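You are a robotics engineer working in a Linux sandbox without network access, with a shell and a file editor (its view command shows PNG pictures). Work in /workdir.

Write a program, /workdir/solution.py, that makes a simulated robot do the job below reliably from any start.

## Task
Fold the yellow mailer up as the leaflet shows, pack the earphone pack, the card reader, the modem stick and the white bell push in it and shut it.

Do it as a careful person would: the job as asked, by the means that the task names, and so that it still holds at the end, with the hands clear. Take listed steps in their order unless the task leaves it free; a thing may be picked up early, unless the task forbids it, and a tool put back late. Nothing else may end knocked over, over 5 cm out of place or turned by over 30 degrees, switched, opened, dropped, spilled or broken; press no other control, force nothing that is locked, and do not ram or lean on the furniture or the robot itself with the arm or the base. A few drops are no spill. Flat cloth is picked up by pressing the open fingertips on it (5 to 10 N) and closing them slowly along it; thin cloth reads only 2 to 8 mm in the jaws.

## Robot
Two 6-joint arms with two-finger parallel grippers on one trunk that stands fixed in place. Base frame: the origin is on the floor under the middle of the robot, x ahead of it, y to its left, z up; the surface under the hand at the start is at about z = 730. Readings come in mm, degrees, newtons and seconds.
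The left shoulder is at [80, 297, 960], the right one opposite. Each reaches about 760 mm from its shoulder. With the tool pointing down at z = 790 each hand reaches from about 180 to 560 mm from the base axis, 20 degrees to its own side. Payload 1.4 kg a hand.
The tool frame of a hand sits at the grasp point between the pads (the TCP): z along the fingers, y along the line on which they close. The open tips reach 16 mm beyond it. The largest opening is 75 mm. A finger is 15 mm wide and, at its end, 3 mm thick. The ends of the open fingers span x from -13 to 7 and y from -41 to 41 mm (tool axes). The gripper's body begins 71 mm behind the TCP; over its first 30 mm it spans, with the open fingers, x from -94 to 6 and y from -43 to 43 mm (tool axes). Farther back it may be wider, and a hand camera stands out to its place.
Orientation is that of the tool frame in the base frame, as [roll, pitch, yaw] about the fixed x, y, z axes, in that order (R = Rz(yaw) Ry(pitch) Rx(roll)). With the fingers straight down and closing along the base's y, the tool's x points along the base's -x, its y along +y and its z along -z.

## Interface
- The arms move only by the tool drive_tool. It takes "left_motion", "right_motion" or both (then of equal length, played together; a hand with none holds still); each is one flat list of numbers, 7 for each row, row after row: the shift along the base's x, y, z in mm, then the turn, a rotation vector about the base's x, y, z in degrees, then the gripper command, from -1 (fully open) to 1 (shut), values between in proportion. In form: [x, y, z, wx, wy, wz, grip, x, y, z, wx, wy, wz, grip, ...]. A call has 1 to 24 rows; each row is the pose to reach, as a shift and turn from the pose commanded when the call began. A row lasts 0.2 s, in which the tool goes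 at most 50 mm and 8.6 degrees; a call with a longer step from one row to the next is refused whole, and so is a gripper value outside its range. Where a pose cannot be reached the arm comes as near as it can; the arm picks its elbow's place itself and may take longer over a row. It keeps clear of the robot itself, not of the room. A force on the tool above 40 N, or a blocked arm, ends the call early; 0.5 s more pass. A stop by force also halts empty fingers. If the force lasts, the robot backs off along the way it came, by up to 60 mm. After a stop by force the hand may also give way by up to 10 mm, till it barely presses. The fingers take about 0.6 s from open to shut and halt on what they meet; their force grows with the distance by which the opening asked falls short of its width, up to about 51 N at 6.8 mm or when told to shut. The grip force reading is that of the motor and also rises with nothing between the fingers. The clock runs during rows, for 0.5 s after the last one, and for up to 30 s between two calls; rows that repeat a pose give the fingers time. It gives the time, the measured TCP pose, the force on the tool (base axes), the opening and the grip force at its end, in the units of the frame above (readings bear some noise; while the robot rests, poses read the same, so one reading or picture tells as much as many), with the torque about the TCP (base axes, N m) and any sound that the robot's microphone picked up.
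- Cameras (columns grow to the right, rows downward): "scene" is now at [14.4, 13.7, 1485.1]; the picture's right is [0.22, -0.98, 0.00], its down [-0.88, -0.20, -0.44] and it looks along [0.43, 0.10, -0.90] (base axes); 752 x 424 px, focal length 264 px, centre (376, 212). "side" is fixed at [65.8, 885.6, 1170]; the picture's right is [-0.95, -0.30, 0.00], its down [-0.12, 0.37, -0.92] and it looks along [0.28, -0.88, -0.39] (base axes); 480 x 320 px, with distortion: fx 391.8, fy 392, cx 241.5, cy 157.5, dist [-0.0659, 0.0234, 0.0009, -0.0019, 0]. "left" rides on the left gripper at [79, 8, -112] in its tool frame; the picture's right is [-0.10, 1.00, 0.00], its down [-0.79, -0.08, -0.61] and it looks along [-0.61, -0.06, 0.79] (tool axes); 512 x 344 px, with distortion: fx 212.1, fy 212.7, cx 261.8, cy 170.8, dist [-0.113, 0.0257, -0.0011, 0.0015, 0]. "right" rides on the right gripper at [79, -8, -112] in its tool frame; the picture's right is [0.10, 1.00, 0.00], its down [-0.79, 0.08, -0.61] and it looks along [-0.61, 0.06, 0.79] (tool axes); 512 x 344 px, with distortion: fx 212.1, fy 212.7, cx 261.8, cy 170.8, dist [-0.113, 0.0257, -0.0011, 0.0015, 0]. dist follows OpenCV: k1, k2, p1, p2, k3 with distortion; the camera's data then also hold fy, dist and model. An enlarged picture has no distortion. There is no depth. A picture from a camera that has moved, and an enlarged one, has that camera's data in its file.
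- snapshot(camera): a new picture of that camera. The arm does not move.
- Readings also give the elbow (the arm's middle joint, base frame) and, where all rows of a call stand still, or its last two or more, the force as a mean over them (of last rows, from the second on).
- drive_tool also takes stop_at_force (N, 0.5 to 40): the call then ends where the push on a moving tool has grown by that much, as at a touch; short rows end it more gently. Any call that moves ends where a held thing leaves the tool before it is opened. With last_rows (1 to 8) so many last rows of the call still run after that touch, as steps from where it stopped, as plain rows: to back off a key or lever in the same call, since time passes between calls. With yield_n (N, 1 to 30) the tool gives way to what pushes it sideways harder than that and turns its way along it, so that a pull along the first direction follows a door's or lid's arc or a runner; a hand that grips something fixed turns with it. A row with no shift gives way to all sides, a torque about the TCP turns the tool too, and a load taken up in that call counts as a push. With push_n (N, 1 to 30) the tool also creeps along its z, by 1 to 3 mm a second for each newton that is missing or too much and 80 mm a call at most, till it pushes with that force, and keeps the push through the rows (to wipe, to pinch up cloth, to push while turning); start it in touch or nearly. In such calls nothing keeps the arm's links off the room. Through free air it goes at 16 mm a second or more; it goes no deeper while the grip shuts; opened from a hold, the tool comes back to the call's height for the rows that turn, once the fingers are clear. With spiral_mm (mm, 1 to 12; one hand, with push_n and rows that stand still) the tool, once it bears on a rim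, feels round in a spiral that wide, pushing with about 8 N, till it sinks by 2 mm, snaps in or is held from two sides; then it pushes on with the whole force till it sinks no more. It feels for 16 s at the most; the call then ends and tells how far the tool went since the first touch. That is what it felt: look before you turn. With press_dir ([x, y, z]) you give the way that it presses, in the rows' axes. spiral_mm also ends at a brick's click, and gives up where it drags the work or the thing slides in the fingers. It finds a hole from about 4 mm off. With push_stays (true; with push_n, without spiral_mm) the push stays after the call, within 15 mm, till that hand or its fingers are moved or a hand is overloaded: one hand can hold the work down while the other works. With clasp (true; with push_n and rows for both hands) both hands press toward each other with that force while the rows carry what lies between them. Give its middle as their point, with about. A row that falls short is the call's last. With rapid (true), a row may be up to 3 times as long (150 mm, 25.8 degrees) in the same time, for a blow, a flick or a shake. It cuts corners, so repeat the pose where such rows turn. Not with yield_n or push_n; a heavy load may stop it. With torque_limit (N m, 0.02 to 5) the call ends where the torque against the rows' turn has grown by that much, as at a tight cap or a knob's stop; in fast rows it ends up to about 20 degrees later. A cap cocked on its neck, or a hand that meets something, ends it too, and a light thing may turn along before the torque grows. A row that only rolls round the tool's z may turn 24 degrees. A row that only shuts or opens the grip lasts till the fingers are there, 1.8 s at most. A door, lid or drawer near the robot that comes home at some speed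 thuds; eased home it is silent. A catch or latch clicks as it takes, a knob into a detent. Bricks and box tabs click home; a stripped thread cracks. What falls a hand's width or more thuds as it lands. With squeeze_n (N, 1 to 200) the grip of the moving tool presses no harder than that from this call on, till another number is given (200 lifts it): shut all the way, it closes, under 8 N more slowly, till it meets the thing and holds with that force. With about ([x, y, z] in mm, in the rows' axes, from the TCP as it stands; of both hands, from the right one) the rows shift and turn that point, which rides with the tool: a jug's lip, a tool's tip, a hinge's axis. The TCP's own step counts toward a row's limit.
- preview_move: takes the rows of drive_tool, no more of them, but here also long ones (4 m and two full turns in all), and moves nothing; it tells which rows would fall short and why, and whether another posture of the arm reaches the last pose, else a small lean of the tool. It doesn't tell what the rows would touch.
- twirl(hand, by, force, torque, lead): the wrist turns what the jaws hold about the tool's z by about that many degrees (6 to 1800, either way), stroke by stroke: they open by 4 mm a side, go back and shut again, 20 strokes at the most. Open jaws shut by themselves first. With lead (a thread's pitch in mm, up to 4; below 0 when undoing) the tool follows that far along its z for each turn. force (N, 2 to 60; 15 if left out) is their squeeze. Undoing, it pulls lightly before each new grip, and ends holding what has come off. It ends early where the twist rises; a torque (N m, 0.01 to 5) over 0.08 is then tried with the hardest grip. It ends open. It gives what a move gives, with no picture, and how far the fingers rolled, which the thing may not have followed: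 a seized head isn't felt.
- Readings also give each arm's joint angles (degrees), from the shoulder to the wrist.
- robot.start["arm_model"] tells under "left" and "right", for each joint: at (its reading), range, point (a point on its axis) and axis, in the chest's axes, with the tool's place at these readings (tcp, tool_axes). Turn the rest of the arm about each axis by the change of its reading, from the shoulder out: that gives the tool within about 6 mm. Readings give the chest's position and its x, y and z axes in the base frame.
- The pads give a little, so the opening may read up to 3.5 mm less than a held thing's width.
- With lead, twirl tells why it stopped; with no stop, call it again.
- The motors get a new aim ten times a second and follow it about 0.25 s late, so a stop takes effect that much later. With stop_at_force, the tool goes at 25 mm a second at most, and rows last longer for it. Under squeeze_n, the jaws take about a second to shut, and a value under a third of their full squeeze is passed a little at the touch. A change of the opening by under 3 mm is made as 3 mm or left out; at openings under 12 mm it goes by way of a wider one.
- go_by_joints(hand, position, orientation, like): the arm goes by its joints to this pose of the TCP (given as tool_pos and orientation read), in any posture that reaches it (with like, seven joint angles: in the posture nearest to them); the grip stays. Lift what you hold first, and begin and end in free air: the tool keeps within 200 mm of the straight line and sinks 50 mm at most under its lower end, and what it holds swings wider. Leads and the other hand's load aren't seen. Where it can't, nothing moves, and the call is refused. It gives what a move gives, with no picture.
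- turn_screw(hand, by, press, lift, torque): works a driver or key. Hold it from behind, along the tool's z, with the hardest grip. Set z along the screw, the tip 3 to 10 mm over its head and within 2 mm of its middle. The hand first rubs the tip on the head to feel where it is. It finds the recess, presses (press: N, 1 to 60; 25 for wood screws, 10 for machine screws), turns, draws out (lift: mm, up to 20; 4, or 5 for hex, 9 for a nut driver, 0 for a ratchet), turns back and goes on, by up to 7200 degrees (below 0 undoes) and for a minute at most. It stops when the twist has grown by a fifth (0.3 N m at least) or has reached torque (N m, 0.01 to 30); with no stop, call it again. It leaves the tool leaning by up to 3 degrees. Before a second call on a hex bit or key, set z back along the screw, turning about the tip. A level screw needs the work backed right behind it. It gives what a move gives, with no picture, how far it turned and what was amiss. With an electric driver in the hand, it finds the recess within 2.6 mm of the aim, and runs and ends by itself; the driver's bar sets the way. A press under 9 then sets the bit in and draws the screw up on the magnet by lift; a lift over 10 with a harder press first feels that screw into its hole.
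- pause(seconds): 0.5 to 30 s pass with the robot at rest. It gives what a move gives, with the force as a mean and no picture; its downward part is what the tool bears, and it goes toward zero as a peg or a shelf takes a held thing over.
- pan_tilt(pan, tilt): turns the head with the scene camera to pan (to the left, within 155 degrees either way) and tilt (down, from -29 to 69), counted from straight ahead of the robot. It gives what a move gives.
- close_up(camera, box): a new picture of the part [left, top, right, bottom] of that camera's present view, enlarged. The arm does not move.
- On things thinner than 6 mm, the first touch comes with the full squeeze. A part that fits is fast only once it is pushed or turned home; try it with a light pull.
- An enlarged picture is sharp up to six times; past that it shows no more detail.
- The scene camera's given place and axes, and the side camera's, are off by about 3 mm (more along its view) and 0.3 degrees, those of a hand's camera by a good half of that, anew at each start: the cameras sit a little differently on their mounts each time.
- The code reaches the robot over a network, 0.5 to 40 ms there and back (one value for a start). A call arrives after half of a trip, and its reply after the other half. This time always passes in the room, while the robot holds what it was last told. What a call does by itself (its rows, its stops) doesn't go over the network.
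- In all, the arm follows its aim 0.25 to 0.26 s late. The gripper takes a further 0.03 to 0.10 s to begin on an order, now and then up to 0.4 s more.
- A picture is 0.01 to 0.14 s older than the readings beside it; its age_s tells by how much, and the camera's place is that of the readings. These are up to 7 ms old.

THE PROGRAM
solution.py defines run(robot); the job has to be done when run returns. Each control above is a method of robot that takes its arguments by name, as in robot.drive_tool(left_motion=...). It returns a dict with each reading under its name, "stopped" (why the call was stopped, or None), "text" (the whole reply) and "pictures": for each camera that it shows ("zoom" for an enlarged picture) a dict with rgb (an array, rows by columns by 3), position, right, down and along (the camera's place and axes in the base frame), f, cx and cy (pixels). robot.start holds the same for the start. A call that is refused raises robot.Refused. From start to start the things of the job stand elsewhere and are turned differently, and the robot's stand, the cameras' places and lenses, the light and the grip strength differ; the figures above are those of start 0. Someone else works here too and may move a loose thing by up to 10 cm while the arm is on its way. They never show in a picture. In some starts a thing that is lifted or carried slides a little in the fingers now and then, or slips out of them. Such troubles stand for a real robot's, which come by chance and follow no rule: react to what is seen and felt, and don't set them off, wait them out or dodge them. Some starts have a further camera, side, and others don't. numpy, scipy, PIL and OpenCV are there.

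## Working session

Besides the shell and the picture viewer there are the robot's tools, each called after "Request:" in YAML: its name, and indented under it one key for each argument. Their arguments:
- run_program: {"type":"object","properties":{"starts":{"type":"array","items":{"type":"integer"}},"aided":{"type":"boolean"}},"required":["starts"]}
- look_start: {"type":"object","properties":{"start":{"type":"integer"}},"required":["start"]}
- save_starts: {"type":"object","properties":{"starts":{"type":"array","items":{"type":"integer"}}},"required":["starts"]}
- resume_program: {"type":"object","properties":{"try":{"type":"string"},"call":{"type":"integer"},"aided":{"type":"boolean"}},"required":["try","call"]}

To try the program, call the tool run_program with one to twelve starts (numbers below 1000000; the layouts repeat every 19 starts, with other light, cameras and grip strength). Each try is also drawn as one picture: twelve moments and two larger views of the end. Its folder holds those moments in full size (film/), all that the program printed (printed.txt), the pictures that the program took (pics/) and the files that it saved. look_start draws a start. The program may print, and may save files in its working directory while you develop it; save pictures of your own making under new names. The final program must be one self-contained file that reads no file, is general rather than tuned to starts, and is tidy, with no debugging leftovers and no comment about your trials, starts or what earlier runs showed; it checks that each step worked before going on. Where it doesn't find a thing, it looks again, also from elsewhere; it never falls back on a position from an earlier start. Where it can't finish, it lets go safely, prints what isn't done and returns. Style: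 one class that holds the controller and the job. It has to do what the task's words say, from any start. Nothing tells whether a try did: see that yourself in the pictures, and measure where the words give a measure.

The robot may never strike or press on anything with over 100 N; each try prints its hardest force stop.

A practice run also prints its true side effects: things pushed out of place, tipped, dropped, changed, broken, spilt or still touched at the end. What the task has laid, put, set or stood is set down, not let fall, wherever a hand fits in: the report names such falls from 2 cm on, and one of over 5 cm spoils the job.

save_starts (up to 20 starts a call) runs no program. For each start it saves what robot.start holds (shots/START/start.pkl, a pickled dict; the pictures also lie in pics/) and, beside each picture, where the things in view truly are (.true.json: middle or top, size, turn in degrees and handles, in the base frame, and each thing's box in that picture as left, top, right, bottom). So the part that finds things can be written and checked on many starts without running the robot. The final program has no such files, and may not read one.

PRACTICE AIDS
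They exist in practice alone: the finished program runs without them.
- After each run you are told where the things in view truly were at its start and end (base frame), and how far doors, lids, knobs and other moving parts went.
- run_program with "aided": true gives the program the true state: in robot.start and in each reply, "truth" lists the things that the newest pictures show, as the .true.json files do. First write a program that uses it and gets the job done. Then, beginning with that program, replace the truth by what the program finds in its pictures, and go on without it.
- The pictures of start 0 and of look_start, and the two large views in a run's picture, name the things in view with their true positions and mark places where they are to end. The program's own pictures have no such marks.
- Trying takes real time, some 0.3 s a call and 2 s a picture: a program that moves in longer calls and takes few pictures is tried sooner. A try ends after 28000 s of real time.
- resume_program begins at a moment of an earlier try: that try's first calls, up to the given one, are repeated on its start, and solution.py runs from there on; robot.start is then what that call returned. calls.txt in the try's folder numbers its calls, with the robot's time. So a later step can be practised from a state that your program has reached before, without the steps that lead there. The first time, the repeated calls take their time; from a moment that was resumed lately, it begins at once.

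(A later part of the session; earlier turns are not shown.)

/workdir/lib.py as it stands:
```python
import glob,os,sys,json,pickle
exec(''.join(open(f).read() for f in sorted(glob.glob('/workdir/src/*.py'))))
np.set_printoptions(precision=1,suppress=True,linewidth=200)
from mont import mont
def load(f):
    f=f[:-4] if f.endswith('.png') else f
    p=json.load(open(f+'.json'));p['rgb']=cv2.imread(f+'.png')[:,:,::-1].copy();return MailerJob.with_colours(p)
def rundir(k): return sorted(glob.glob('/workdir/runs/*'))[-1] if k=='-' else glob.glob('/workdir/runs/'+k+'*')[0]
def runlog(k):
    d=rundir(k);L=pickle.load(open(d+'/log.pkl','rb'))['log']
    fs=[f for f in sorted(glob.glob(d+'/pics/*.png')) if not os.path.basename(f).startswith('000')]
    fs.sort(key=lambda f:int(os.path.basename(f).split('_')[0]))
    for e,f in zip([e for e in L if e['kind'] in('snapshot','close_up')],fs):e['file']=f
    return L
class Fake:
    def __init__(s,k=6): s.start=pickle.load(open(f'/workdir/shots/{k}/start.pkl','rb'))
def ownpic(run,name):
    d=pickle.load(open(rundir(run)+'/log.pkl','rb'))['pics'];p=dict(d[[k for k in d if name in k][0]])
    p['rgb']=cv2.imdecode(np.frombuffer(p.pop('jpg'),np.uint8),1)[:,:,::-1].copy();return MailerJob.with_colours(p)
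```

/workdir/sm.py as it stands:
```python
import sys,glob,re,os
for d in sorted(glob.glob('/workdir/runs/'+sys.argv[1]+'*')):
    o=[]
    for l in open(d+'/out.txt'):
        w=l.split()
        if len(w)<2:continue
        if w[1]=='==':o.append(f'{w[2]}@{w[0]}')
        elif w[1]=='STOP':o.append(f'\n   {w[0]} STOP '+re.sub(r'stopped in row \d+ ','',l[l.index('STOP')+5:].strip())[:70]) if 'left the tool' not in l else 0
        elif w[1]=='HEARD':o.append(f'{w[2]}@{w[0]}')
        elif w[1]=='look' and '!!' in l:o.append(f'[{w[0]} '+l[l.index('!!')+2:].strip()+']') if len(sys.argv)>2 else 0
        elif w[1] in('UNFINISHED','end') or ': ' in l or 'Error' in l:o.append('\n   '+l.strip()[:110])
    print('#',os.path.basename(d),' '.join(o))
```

```bash
cd /workdir && ls && python3 sm.py 070 2>&1 | tail -60; python3 -W ignore leaf.py 070 | tail -15
```

```text
cal1.py
cal2.py
clr.py
cmdat.py
d1.py
d2.py
d3.py
dev
ed.py
f.sh
final.sh
kin_check.py
l.sh
leaf.py
lib.py
lk.py
mk.sh
mkset.py
mont.py
o.sh
old
ortho.py
pics
plate.py
pp.py
pv.py
q.py
rd.py
room.py
runs
set.pkl
shots
sm.py
solution.py
src
start0
stiff.py
summ.py
t1.py
t2.py
ti.py
tp.py
trk.py
tv.py
util.py
v
zv.py
# 070_start45 s0@31 s1@106 slid@156 
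   171 starting the walls: the fingers closed beside the card slid@178 started@217 s2@252 s3@320 first@347 second@358 s4@441 
   460 STOP None ["row 11 (row 11: the arm would meet the robot's body; short by 2 
   460 placing the box: left hand out of reach, approached as far as the arm can in row 11 (row 11: the arm would 
   469 STOP None ["row 11 (row 11: the arm would meet the robot's body; short by 3 
   469 placing the box: left hand out of reach, approached as far as the arm can in row 11 (row 11: the arm would 
   477 packing the modem stick: placing the box did not work 
   485 STOP None ["row 10 (row 10: the arm would meet the robot's body; short by 4 
   485 placing the box: left hand out of reach, approached as far as the arm can in row 10 (row 10: the arm would 
   494 STOP None ["row 10 (row 10: the arm would meet the robot's body; short by 5 
   494 placing the box: left hand out of reach, approached as far as the arm can in row 10 (row 10: the arm would 
   503 STOP None ["row 10 (row 10: the arm would meet the robot's body; short by 7 
   503 placing the box: left hand out of reach, approached as far as the arm can in row 10 (row 10: the arm would 
   511 packing the modem stick: placing the box did not work 
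   519 STOP None ["row 10 (row 10: the arm would meet the robot's body; short by 9 
   519 placing the box: left hand out of reach, approached as far as the arm can in row 10 (row 10: the arm would 
   528 STOP None ["row 10 (row 10: the arm would meet the robot's body; short by 7 
   528 placing the box: left hand out of reach, approached as far as the arm can in row 10 (row 10: the arm would 
   537 STOP None ["row 10 (row 10: the arm would meet the robot's body; short by 6 
   537 placing the box: left hand out of reach, approached as far as the arm can in row 10 (row 10: the arm would 
   545 packing the modem stick: placing the box did not work 
   553 STOP None ["row 10 (row 10: the arm would meet the robot's body; short by 7 
   553 placing the box: left hand out of reach, approached as far as the arm can in row 10 (row 10: the arm would 
   562 STOP None ["row 10 (row 10: the arm would meet the robot's body; short by 7 
   562 placing the box: left hand out of reach, approached as far as the arm can in row 10 (row 10: the arm would 
   571 STOP None ["row 10 (row 10: the arm would meet the robot's body; short by 5 
   571 placing the box: left hand out of reach, approached as far as the arm can in row 10 (row 10: the arm would 
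   579 packing the modem stick: placing the box did not work 
   587 STOP None ["row 10 (row 10: the arm would meet the robot's body; short by 7 
   587 placing the box: left hand out of reach, approached as far as the arm can in row 10 (row 10: the arm would 
   596 STOP None ["row 10 (row 10: the arm would meet the robot's body; short by 6 
   596 placing the box: left hand out of reach, approached as far as the arm can in row 10 (row 10: the arm would 
   605 STOP None ["row 10 (row 10: the arm would meet the robot's body; short by 7 
   605 placing the box: left hand out of reach, approached as far as the arm can in row 10 (row 10: the arm would 
   613 packing the modem stick: placing the box did not work 
   621 UNFINISHED packing the modem stick did not work 
   621 end t=904 real=1893
# 070_start47 s0@31 s1@84 slid@108 started@146 s2@183 s3@251 first@279 click,@288 second@290 click,@323 s4@337 s5@441 wings@489 flap@510 s6@526 
   526 end t=787 real=1895
# 070_start48 s0@31 s1@99 slid@99 started@136 s2@172 s3@240 first@268 click,@278 second@279 click,@287 s4@302 s5@397 wings@445 flap@465 s6@484 
   484 end t=716 real=1714
# 070_start50 s0@31 s1@63 slid@63 started@102 s2@138 s3@206 first@233 click,@244 second@244 click,@303 s4@315 
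   390 packing the white bell push: it has slipped in the fingers s5@465 wings@513 flap@536 
   578 UNFINISHED tucking in the lid did not work 
   578 end t=859 real=2052
# 070_start51 s0@31 s1@39 slid@39 started@79 s2@117 s3@185 first@212 click,@222 second@223 first@321 second@326 click,@335 
   339 STOP (right hand): the force on the tool passed its limit at 40 N (the re [ 
   339 rolling the side walls: stopped in row 3 (right hand): the force on the tool passed its limit at 40 N (the s4@347 
   372 packing the modem stick: the fingers closed beside the modem stick s5@461 wings@509 flap@530 s6@546 
   546 end t=860 real=2126
# 070_start53 s0@31 
   87 setting the modem stick aside: it has slipped in the fingers s1@113 slid@113 started@151 s2@187 s3@256 first@284 click,@294 second@295 click,@306 s4@318 s5@417 wings@465 flap@486 s6@528 
   528 end t=781 real=1772
# 070_start54 
   9 UNFINISHED the mailer was not found 
   9 end t=7 real=9
# 070_start56 s0@31 s1@84 slid@98 
   113 starting the walls: the fingers closed beside the card slid@120 started@159 s2@196 s3@265 first@292 second@303 click,@305 click,@350 s4@362 
   429 packing the earphone pack: it has slipped in the fingers s5@462 wings@510 flap@536 s6@552 
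   552 end t=848 real=1979
070 38 room 660 leaflet x0=695 slope 0.16 y -234..206 started@ 110 
070 43 room 595 leaflet x0=667 slope 0.16 y -394..24 started@ 233 
070 45 room 595 leaflet x0=611 slope -0.03 y -282..272 started@ 217  234:9
070 47 room 629 leaflet x0=637 slope -0.05 y -170..272 started@ 146  164:4
070 48 room 687 leaflet x0=691 slope -0.19 y 156..304 started@ 136 
070 50 room 714 leaflet x0=795 slope 0.07 y -170..250 started@ 102 
070 51 room 747 leaflet x0=805 slope 0.19 y -272..78 started@ 79 
070 53 room 690 leaflet x0=743 slope 0.08 y -418..28 started@ 151 
070 56 room 601 leaflet x0=625 slope 0.01 y -330..108 started@ 159 
```

```bash
cd /workdir && wc src/*.py && cat mk.sh final.sh f.sh l.sh
```

```text
  344  2179 15142 src/0_head.py
  165  1052  9061 src/1_motion.py
  229  1686 14021 src/2_vision.py
  131   740  6779 src/3_hands.py
  186  1177 10191 src/4_walls.py
  153   990  8933 src/5_sides.py
  261  1865 16208 src/6_pack.py
   83   554  4681 src/7_shut.py
   30    80  1037 src/8_run.py
 1582 10323 86053 total
#!/bin/bash
# mk.sh EXPERIMENT [RUN MARK]
cd /workdir; cat src/*.py dev/h.py dev/$1.py > solution.py
if [ -n "$2" ]; then python3 - $2 $3 $4 <<'P'
import sys,glob,pickle,base64
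d=glob.glob('/workdir/runs/'+sys.argv[1]+'*')[0];m=pickle.load(open(d+'/log.pkl','rb'))['marks'][sys.argv[2]]
if len(sys.argv)>3:m['n']=int(sys.argv[3]);m['loose']=1
open('/workdir/solution.py','a').write('RESUME=%r\n'%base64.b64encode(pickle.dumps(m)));print(d.split('/')[-1],m['n'])
P
fi
python3 -c "import solution"
#!/bin/bash
# builds the clean solution.py
cd /workdir; cat src/*.py | grep -vE '^\s*self\.(st|note|mark)\(' > solution.py; python3 -c "import solution"; wc -l solution.py
#!/bin/bash
./l.sh $1 $2 $3 260 | grep -v "left the tool" | sed -E 's/ [lr][bf]ea=[0-9/]+//g; s/ [lr]ou=90//g; s/ !!([lr][bf]ea=[0-9/]+)?/ !!/; s/,73[0-9]\]/]/' | sed -E "${4:-s/x/x/}" | cut -c1-140
#!/bin/bash
# l.sh RUN FROM TO
awk -v a=$2 -v b=$3 '$1>=a && $1<=b' /workdir/runs/$1/out.txt | sed -E 's/ [a-z]+=-?[0-3]\b//g; s/\[ +/[/g; s/  +/ /g; s/, /,/g; s/([0-9])\.[0-9]?([] ])/\1\2/g' | cut -c1-${4:-150}
```

```bash
cd /workdir && cat src/0_head.py src/1_motion.py
```

```text
"""Fold the yellow mailer, pack the four things in it and shut it.

Lengths are in mm, angles in degrees, forces in N. The mailer's own frame has its origin on the table
under the middle of the base, x toward the lid and y to the left. Moves are written for the left hand
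and mirrored for the right one.
"""
import contextlib
import itertools
import re
from collections import namedtuple

import cv2
import numpy as np
from scipy.spatial.transform import Rotation

LEFT, RIGHT = 'left', 'right'
HANDS = (LEFT, RIGHT)
SIDE = {LEFT: 1, RIGHT: -1}
OTHER = {LEFT: RIGHT, RIGHT: LEFT}
TABLE = 730.0
CARD = 3.0
FULL = 75.0
TABS = 2
WORK_POSE = np.array([372.0, 0, 0])
SHUTTING_POSE = np.array([408.0, 0, 0])
OWN_BODY = np.array([[168, 430, 875], [168, -430, 875], [60, -430, 875], [60, 430, 875.0]])
LINK = np.vstack([np.eye(3), -np.eye(3)]) * 55
GRIPPER = np.array([(x, side * y, z) for side in (1, -1) for x, y, z in
                    ((0, 45, 20), (-98, 70, -45), (10, 70, -45), (-98, 45, -105), (98, 25, -95), (98, 25, -130), (-44, 40, -200))])
# What a pixel shows: no mailer, a face, a cut edge or a step in shading; and the cost of drawing one where another is seen.
BARE, FACE, CUT, STEP, HIDDEN = range(5)
MISMATCH = np.array([[0, 1, 0.5, 1], [1, 0, 0.8, 0.6], [0.8, 0.5, 0, 0.3], [1, 0.1, 0.4, 0]])
DOWN = np.diag([-1.0, 1.0, -1.0])

JOINT_LOW = np.array([-146, -86, 36, -86, 4, -116.0])
JOINT_HIGH = np.array([171, 116, 173, 86, 176, 116.0])
ELBOW_SPARE = np.array([0, 0, 8, 0, 0, 0.0])
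JOINT_HOME = np.array([0, 0, 90, 90, 90, 0.0])
JOINT_POINTS = np.array([[60, 0, 919.1], [80, 0, 960], [80, 0, 1224], [325, 0, 1284], [364.5, 0, 1210], [325, 0, 1174.7]])
STIFFNESS = np.array([80, 75, 80, 20, 20, 20.0])
STICTION = np.array([0.24, 0.74, 0.57, 0.48, 0.44, 0.48])
ARM_PRIOR = np.array([3] * 6 + [6, 6, 3] + [2.5] * 3 + [0.5, 0.5, 0.7])

# A fingertip's place: point, the tool's rotation, opening, the tip's shift along the jaws, push.
Aim = namedtuple('Aim', 'point rotation opening shift force')
Panel = namedtuple('Panel', 'parent hinge axis outline')
# A fold: a point on the crease, and the way that the flap points at 0 and at 90 degrees.
Fold = namedtuple('Fold', 'point outward up')
# A thing's length, width and height; the middle of its near side in the box; the hand's tilt from the lid and its lean.
Thing = namedtuple('Thing', 'size place tilt lean')
Sighting = namedtuple('Sighting', 'score x y yaw size')
X, Y, Z = np.eye(3)

THINGS = {'modem stick': Thing((78, 28, 16), (26, 43), -21, 14), 'white bell push': Thing((70, 30, 18), (24, -42), -21, 20),
          'card reader': Thing((58, 36, 16), (-22, 38), -5, 13), 'earphone pack': Thing((60, 40, 17), (-24, -38), -5, 11)}
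CELL = 2.0
PLAN = np.arange(40, 880, CELL), np.arange(-700, 700, CELL)
PLAN_HEIGHT = 10


def rot(vector):
    return cv2.Rodrigues(np.radians(np.array(vector, float)))[0]


def rx(angle):
    return rot([angle, 0, 0])


def ry(angle):
    return rot([0, angle, 0])


def rz(angle):
    return rot([0, 0, angle])


def rotvec(matrix):
    return np.degrees(Rotation.from_matrix(matrix).as_rotvec())


def sin(angle):
    return np.sin(np.radians(angle))


def cos(angle):
    return np.cos(np.radians(angle))


def unit(vector):
    return vector / max(np.linalg.norm(vector), 1e-6)


def between(a, b, part):
    """The aim that lies this part of the way from one aim to another."""
    turn = rot(part * rotvec(b.rotation @ a.rotation.T)) @ a.rotation
    return Aim(*[u + part * (v - u) for u, v in zip(a, b)])._replace(rotation=turn)


def chain(hand, joints):
    """The tool's place and rotation, and a point on each joint's axis and that axis."""
    side = SIDE[hand]
    homes = JOINT_POINTS + [0, 300 * side, 0]
    directions = np.array([[0, 0, -side], [0, 1, 0], [0, 1, 0], [0, 1, 0], [side, 0, 0], [0, 0, side]], float)
    turn, shift, points, axes = np.eye(3), np.zeros(3), [], []
    for home, direction, angle in zip(homes, directions, joints - JOINT_HOME):
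        points.append(turn @ home + shift)
        axes.append(turn @ direction)
        step = rot(direction * angle)
        shift = shift + turn @ (home - step @ home)
        turn = turn @ step
    return turn @ [281, 300 * side, 1043.7] + shift, turn @ DOWN, np.array(points), np.array(axes)


def inverse(hand, point, rotation, tip, joints):
    """Joint angles near the given ones that bring a tip of the tool to a point. At a joint's limit the tool leans."""
    for _ in range(40):
        at, turn, points, axes = chain(hand, joints)
        at = at + turn @ tip
        miss = np.r_[point - at, 25 * np.radians(rotvec(rotation @ turn.T))]
        jacobian = np.vstack([np.cross(axes, at - points).T, 25 * axes.T])
        for _ in range(2):
            step = np.degrees(np.linalg.solve(jacobian.T @ jacobian + 4 * np.eye(6), jacobian.T @ miss))
            jacobian[:, np.where(step < 0, joints <= JOINT_LOW, joints >= JOINT_HIGH)] = 0
        if np.abs(step).max() < 0.005:
            break
        joints = np.clip(joints + step * min(1, 15 / np.abs(step).max()), JOINT_LOW, JOINT_HIGH)
    return joints


def arm_errors(hand, joints, camera=False):
    """How joint offsets, a shifted base, a shifted camera and a tilted base displace and turn the tool or its camera."""
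    at, turn, points, axes = chain(hand, joints)
    shift = np.hstack([np.radians(np.cross(axes, at - points).T), np.eye(3), camera * turn,
                       np.radians(np.cross(np.eye(3), at - points[0]).T)])
    return np.vstack([shift, np.hstack([axes.T, np.zeros((3, 6)), np.eye(3)])])


def mailer_panels():
    """The flat blank as a tree of hinged panels."""
    def mirrored(outline):
        return [(x, -y) for x, y in reversed(outline)]

    def both(outline):
        return outline + mirrored(outline)

    panels = {
        'base': Panel(None, (0, 0), (1, 0), both([(-61.5, 98.2), (61.5, 98.2)])),
        'front': Panel('base', (-61.5, 0), (0, 1), both(
            [(-113.5, 2), (-115, 5.6), (-118.6, 9.2), (-124.3, 11), (-124.3, 95.3), (-61.5, 95.3)])),
        'back': Panel('base', (61.5, 0), (0, -1), both([(61.5, 95.3), (124.5, 95.3)])),
        'lid': Panel('back', (124.5, 0), (0, -1), both([(124.5, 87.7), (243.5, 87.7)])),
        'flap': Panel('lid', (243.5, 0), (0, -1), both(
            [(243.5, 82.3), (279, 82.3), (287.5, 80.5), (294.5, 76), (299, 69), (300.8, 60.5)])),
    }
    for hand, side in SIDE.items():
        for name, parent, y, outline in (
                ('front ear', 'front', 95.3,
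                 [(-122.3, 95.3), (-120.3, 127), (-106.5, 152.3), (-69, 152.3), (-64.3, 148), (-64.3, 95.3)]),
                ('back ear', 'back', 95.3,
                 [(64.5, 95.3), (64.5, 148), (69, 152.3), (106.5, 152.3), (120.5, 127), (122.3, 95.3)]),
                ('wing', 'lid', 87.7, [(127, 87.7), (128.7, 96), (132.8, 105), (140, 114), (152, 125), (165, 133.5),
                                       (178, 140.7), (218.8, 140.7), (237.4, 87.7)]),
                ('outer', 'base', 98.2,
                 [(-61.5, 98.2), (-63.2, 104), (-63.2, 161.5), (63.2, 161.5), (63.2, 104), (61.5, 98.2)]),
                ('top', hand + ' outer', 161.5, [(-58.8, 161.5), (-58.6, 168.3), (58.6, 168.3), (58.8, 161.5)]),
                ('inner', hand + ' top', 168.3, [(-58.6, 168.3), (-55.7, 229), (55.7, 229), (58.6, 168.3)])):
            panels[f'{hand} {name}'] = Panel(parent, (0, y * side), (side, 0), outline if side > 0 else mirrored(outline))
    return {name: panel._replace(outline=np.array(panel.outline, float)) for name, panel in panels.items()}


PANELS = mailer_panels()


def panel_frames(pose, angles):
    """For each panel the rotation and shift that take the flat blank's points to the base frame."""
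    frames = {'base': (rz(pose[2]), np.array([pose[0], pose[1], TABLE + CARD / 2]))}
    for name, panel in PANELS.items():
        if panel.parent:
            turn, shift = frames[panel.parent]
            fold, hinge = rot(np.r_[panel.axis, 0] * angles.get(name, 0)), np.r_[panel.hinge, 0]
            frames[name] = turn @ fold, shift + turn @ (hinge - fold @ hinge)
    return frames


def on_flap(fold, angle, radius, gap=0.0):
    """A point on a turned flap's outer face or a gap off it, and the ways along the flap and into the fold."""
    along = cos(angle) * fold.outward + sin(angle) * fold.up
    inward = cos(angle) * fold.up - sin(angle) * fold.outward
    return fold.point + radius * along - (CARD / 2 + gap) * inward, along, inward


SIDE_FOLD = Fold(np.array([0, 98.2, CARD / 2]), Y, Z)


def wall_fold(end, y):
    """The front (-1) or back (1) wall's fold."""
    return Fold(np.array([61.5 * end, y, CARD / 2]), end * X, Z)


def base_fold(y):
    """The back crease, with the base as the part that turns."""
    return wall_fold(1, y)._replace(outward=-X)


def lid_fold(y):
    return Fold(np.array([61.5, y, 64.5]), Z, -X)


def flap_fold(lid, y):
    return Fold(*on_flap(lid_fold(y), lid, 119, -CARD / 2))


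def ear_fold(end, wall, height):
    point, _, inward = on_flap(wall_fold(end, 95.3), wall, height, -CARD / 2)
    return Fold(point, Y, inward)


def wing_fold(lid, height):
    point, _, inward = on_flap(lid_fold(87.7), lid, height, -CARD / 2)
    return Fold(point, Y, inward)


def inside(outline, points):
    a, b, x, y = outline, np.roll(outline, -1, 0), points[..., :1], points[..., 1:2]
    with np.errstate(all='ignore'):
        crossing = a[:, 0] + (y - a[:, 1]) * (b[:, 0] - a[:, 0]) / (b[:, 1] - a[:, 1])
        return (((a[:, 1] > y) != (b[:, 1] > y)) & (x < crossing)).sum(-1) % 2 == 1


def rim(outline, step):
    """Points along an outline, each with its outward direction."""
    after = np.roll(outline, -1, 0)
    sense = np.sign(np.sum(outline[:, 0] * after[:, 1] - outline[:, 1] * after[:, 0]))
    rows = []
    for a, b in zip(outline, after):
        length = np.linalg.norm(b - a)
        count, (x, y) = int(round(length / step)), sense * (b - a) / length
        rows += [np.r_[a + (b - a) * (i + 0.5) / count, y, -x] for i in range(count)]
    return np.array(rows)


def blank_rim(step):
    """The same for the outer edge of the whole flat blank, without the tabs."""
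    rows = np.vstack([rim(panel.outline, step) for panel in PANELS.values()])
    for reach in (1.5, 5.5):
        rows = rows[~np.any([inside(p.outline, rows[:, :2] + reach * rows[:, 2:]) for p in PANELS.values()], 0)]
    return rows[~((np.abs(rows[:, 1]) > 228) & (np.abs(np.abs(rows[:, 0]) - 32) < 14))]


def project(picture, points):
    offset = points - picture['position']
    depth = offset @ picture['along']
    depth = np.where(depth > 5, depth, np.nan)
    x, y = offset @ picture['right'] / depth, offset @ picture['down'] / depth
    if picture.get('dist') is not None:
        k1, k2, p1, p2, k3 = picture['dist']
        r = x * x + y * y
        gain = 1 + k1 * r + k2 * r * r + k3 * r ** 3
        x, y = x * gain + 2 * p1 * x * y + p2 * (r + 2 * x * x), y * gain + p1 * (r + 2 * y * y) + 2 * p2 * x * y
    return np.stack([picture['cx'] + picture['f'] * x, picture['cy'] + picture.get('fy', picture['f']) * y], -1) - 0.5


def displaced(picture, change, about):
    """The picture with its camera shifted by change[:3] and turned by change[3:] about a point."""
    turn = rot(change[3:])
    axes = {key: turn @ picture[key] for key in ('right', 'down', 'along')}
    return {**picture, **axes, 'position': about + change[:3] + turn @ (picture['position'] - about)}


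def sample(image, pixels):
    pixels = np.nan_to_num(pixels, nan=-9).astype(np.float32)
    return cv2.remap(image, pixels[..., 0], pixels[..., 1], cv2.INTER_LINEAR,
                     borderMode=cv2.BORDER_CONSTANT, borderValue=(np.nan,) * 4)


def side_states(hand):
    """How a side may be at rest: from flat, over sprung back by more or less, to latched."""
    states = [dict(zip((f'{hand} outer', f'{hand} top', f'{hand} inner'), angles)) for angles in
              ((0, 0, 0), (18, 0, 0), (40, 0, 0), (50, 20, 5), (52, 22, 52), (51, 41, 67), (90, 88, 92))]
    return states[:-1] + [states[-1] | dict.fromkeys(('front', 'back', f'{hand} front ear', f'{hand} back ear'), 90)]


def cut_edges(name):
    """Which sides of a panel's outline are cut, not creased."""
    outline = PANELS[name].outline
    middles = (outline + np.roll(outline, -1, 0)) / 2
    creases = [panel for other, panel in PANELS.items() if panel.parent and name in (other, panel.parent)]
    return np.all([np.abs((middles - panel.hinge) @ panel.axis[::-1]) > 0.1 for panel in creases], 0)


CUTS = {name: cut_edges(name) for name in PANELS}
LAYERS = sorted(PANELS, key=lambda name: 'base outer front back lid flap ear top inner wing'.index(name.split()[-1]))


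def drawing(picture, pose, angles):
    """What each pixel would show of the mailer. Panels seen from inside go first, in the order of their layers."""
    frames, faces = panel_frames(pose, angles), []
    for layer, name in enumerate(LAYERS):
        turn, shift = frames[name]
        facing = np.sign((picture['position'] - shift) @ turn[:, 2])
        outline = PANELS[name].outline @ turn[:, :2].T + shift
        faces.append((-facing, facing * layer, name, outline[:, None] + np.outer([facing, -facing], CARD / 2 * turn[:, 2])))
    faces.sort()
    pixels = (16 * project(picture, np.vstack([face[-1] for face in faces]))).astype(np.int32)
    kinds = np.full(picture['rgb'].shape[:2], BARE, np.uint8)
    for *_, name, corners in faces:
        ends, pixels = pixels[:len(corners)], pixels[len(corners):]
        cv2.fillPoly(kinds, list(np.hstack([ends, np.vstack([ends[1:], ends[:1]])[:, ::-1]])[CUTS[name]]), CUT, shift=4)
        cv2.fillPoly(kinds, [ends[:, 0].copy()], FACE, shift=4)
        cv2.polylines(kinds, [ends[:, 0].copy()], True, STEP, shift=4)
    return kinds


def misfit(picture, pose, angles):
    """Roughly the number of pixels that speak against this state of the mailer."""
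    return np.sum(MISMATCH * cv2.calcHist([drawing(picture, pose, angles), picture['kinds']], [0, 1], None, [4, 4], [0, 4, 0, 4]))


def corners_of(thing):
    box = np.array(list(itertools.product((-0.5, 0.5), (-0.5, 0.5), (0, 1)))) * thing.size
    return box @ rz(thing.yaw).T + [thing.x, thing.y, TABLE]


def on_plan(camera, points):
    """The outline that these points cover in the view from above, in sixteenths of a cell."""
    rays = points - camera
    spots = camera + rays * (TABLE + PLAN_HEIGHT - camera[2]) / rays[:, 2:]
    return cv2.convexHull(np.int32(16 * (spots[:, 1::-1] - [PLAN[1][0], PLAN[0][0]]) / CELL))


def clearance(aim, points):
    """Roughly how far the nearest of the points is from the fingers, the gripper's body, its camera and the wrist."""
    x, y, z = ((points - aim.point) @ aim.rotation).T
    out = np.abs(y) - aim.opening / 2
    parts = ([z, -z - 62, x - 7, 0.6 * z - 0.8 * x - 6, -out, out - 3 + 0.37 * z],
             [z + 62, -z - 140, x - 7, -x - 94, out - 28], [z + 113, -z - 143, x - 94, -x, np.abs(y) - 22],
             [z + 145, np.hypot(x + 44, y) - 75])
    return min(np.max(part, 0).min() for part in parts)


class Unfinished(Exception):
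    """A step that did not work."""


class MailerJob:
    def __init__(self, robot):
        self.robot = robot
        self.now = robot.start
        self.pose = np.zeros(3)
        self.angles = {name: 0.0 for name, panel in PANELS.items() if panel.parent}
        self.things = {}
        self.laid_in = set()
        self.scene = self.ignored = None
        self.scene_error = np.zeros(6)
        self.arm = {hand: np.zeros(len(ARM_PRIOR)) for hand in HANDS}
        self.ordered = {hand: self.read_tool(hand) for hand in HANDS}
        self.aims, self.joints, self.slack = {}, {}, {}
        self.adrift = set()
        self.carrying = False
        self.clicks = 0
        self.room = 595.0
        for hand in HANDS:
            self.take_reading(hand)

    # ------------------------------------------------------------------ moving the arms

    def call(self, control, **arguments):
        try:
            reply = getattr(self.robot, control)(**arguments)
        except self.robot.Refused as refusal:
            self.break_off(str(refusal))
        if 'left_tool_pos' in reply:
            self.now = reply
        self.clicks += str(reply.get('heard')).count('click')
        return reply

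    def read_joints(self, hand):
        return np.delete(self.now[hand + '_joint angles'], 2)

    def read_tool(self, hand):
        turn = Rotation.from_euler('xyz', self.now[hand + '_orientation'], degrees=True).as_matrix()
        return np.array(self.now[hand + '_tool_pos'], float), turn

    def true_tool(self, hand):
        place, turn = self.read_tool(hand)
        error = arm_errors(hand, self.read_joints(hand)) @ self.arm[hand]
        return place + error[:3], rot(error[3:]) @ turn

    def take_reading(self, hand):
        """Plan on from where the hand is."""
        place, turn = self.true_tool(hand)
        opening = self.aims[hand].opening if hand in self.aims else FULL
        self.aims[hand] = Aim(place + turn @ [-1, 0, 16], turn, opening, 0, np.zeros(3))
        self.joints[hand] = self.read_joints(hand)
        self.slack[hand] = np.zeros(6)

    def break_off(self, reason):
        self.adrift.update(HANDS)
        self.carrying = False
        for hand in HANDS:
            self.take_reading(hand)
        raise Unfinished(reason)

    def aim(self, hand, point, angles, opening=0, finger=0, force=(0, 0, 0), pose=None, tilt=np.eye(3)):
        """A fingertip's place in the mailer's frame, or in the frame of another pose on the table.

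        angles: the yaw, the tilt of the jaws' line and the tilt about that line. At yaw 0 the jaws close
        along y and finger 1 is the outer one; at yaw -90 they close along x and finger 1 is the far one.
        """
        pose = self.pose if pose is None else pose
        mirror = np.diag([1, SIDE[hand], 1])
        frame = rz(pose[2]) @ mirror
        turn = frame @ tilt @ rz(angles[0]) @ rx(-angles[1]) @ ry(-angles[2]) @ DOWN @ mirror
        return Aim(frame @ point + [pose[0], pose[1], TABLE], turn, opening, SIDE[hand] * finger * opening / 2, frame @ force)

    def tip(self, hand, finger=0):
        """Where that fingertip is now, in the same terms."""
        place, turn = self.true_tool(hand)
        point = place + turn @ [-1, SIDE[hand] * finger * self.now[hand + '_opening'] / 2, 16]
        return rz(-self.pose[2]) @ (point - [self.pose[0], self.pose[1], TABLE]) * [1, SIDE[hand], 1]

    def miss(self, hand):
        """The way from where the aimed fingertip is to where it should be."""
        place, turn = self.true_tool(hand)
        return self.aims[hand].point - place - turn @ [-1, self.aims[hand].shift, 16]

    def order(self, hand, aim):
        """The pose to command so that the soft, sticking arm really comes to the aim and pushes as asked."""
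        tip = np.array([-1, aim.shift, 16])
        error = arm_errors(hand, self.joints[hand]) @ self.arm[hand]
        rotation = rot(-error[3:]) @ aim.rotation
        joints = inverse(hand, aim.point - error[:3] + (rotation - aim.rotation) @ tip, rotation, tip, self.joints[hand])
        at, turn, points, axes = chain(hand, joints)
        joints = joints + np.degrees(np.cross(axes, at + turn @ tip - points) @ aim.force / 1000 / STIFFNESS)
        self.slack[hand] = np.clip(self.slack[hand] + (joints - self.joints[hand]) / 0.2, -1, 1)
        self.joints[hand] = joints = np.clip(joints, JOINT_LOW - ELBOW_SPARE, JOINT_HIGH)
        return chain(hand, joints + self.slack[hand] * STICTION)[:2]

    def move(self, paths, speed=1.0, wait=0, **options):
        """Take each hand through its aims, the hands in step with each other."""
        paths = {hand: [path] if isinstance(path, Aim) else path for hand, path in paths.items()}
        rows = {hand: [] for hand in paths}
        for index in range(max(len(path) for path in paths.values())):
            legs = {hand: (self.aims[hand], path[min(index, len(path) - 1)]) for hand, path in paths.items()}
            count = int(np.ceil(max(max(np.linalg.norm(b.point - a.point) / 30, np.linalg.norm(b.force - a.force) / 8,
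                                        np.linalg.norm(rotvec(b.rotation @ a.rotation.T)) / 6, 0.01)
                                    for a, b in legs.values()) / speed))
            for hand, (a, b) in legs.items():
                for part in np.linspace(0, 1, count + 1)[1:]:
                    aim = between(a, b, part)
                    rows[hand].append((*self.order(hand, aim), np.clip(aim.opening, 0, FULL)))
                self.aims[hand] = b
        self.drive({hand: path + path[-1:] * wait for hand, path in rows.items()}, **options)

    def eased(self, rows, scale):
        """The rows with more put in where a step would be too long for one."""
        eased = {hand: [(*self.ordered[hand], None)] for hand in rows}
        for row in zip(*rows.values()):
            ways = [(path, at - path[-1][0], rotvec(to @ path[-1][1].T), opening)
                    for path, (at, to, opening) in zip(eased.values(), row)]
            count = int(max(max(np.linalg.norm(shift) / 46, np.linalg.norm(turn) / 7.5) for _, shift, turn, _ in ways) / scale) + 1
            for path, shift, turn, opening in ways:
                place, rotation, _ = path[-1]
                path += [(place + part * shift, rot(part * turn) @ rotation, opening) for part in np.linspace(0, 1, count + 1)[1:]]
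        return {hand: path[1:] for hand, path in eased.items()}

    def drive(self, rows, **options):
        """Play rows of commanded poses. Card that springs out of the jaws is no reason to leave off.

        After a stop the robot counts on from the measured poses; after a row that fell short, from that row.
        """
        resumed, rapid, held = 0, 'push_n' not in options, dict(self.ordered)
        while any(rows.values()):
            rows, motions = self.eased(rows, 3 if rapid else 1), {}
            turned = [max(np.linalg.norm(rotvec(to @ self.ordered[hand][1].T)) for hand, (_, to, _) in zip(rows, row))
                      for row in zip(*rows.values())]
            played = next((index for index, angle in enumerate(turned[:24]) if angle > 120), len(turned[:24]))
            for hand, path in rows.items():
                place, turn = self.ordered[hand]
                motions[hand + '_motion'] = [float(value) for at, to, opening in path[:played]
                                             for value in (*(at - place), *rotvec(to @ turn.T), 1 - 2 * opening / FULL)]
            reply = self.call('drive_tool', **motions, rapid=rapid, **options)
            stop = reply['stopped'] or '; '.join(f'{key} in {value}' for key, value in reply.items() if 'out of reach' in key)
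            if row := re.search(r'row (\d+)', stop):
                played = int(np.clip(int(row[1]), 1, played))
            self.ordered.update({hand: path[played - 1][:2] for hand, path in rows.items()})
            for hand in HANDS:
                if reply['stopped'] or re.search(hand + r' hand out of reach.*short by \d\d', stop):
                    self.ordered[hand] = self.read_tool(hand)
            if stop:
                self.adrift.update(HANDS)
                if 'left the tool' not in stop or self.carrying or resumed > 3:
                    self.break_off(stop)
                rows = {hand: rows.get(hand, [(*held[hand], self.aims[hand].opening)] * len(turned)) for hand in HANDS}
                played, resumed = played - 1, resumed + 1
            rows = {hand: path[played:] for hand, path in rows.items()}

    def parked(self, hand):
        return self.aim(hand, (300, 400, 170), (0, 0, 10), FULL, pose=np.zeros(3))

    def rest_exactly(self, hand):
        """Park by an absolute move, which also settles what the robot takes as its commanded pose."""
        aim = self.parked(hand)
        place, turn = self.order(hand, aim)
        self.call('go_by_joints', hand=hand, position=place.tolist(),
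                  orientation=Rotation.from_matrix(turn).as_euler('xyz', degrees=True).tolist())
        self.aims[hand], self.ordered[hand] = aim, (place, turn)
        self.adrift.discard(hand)
```

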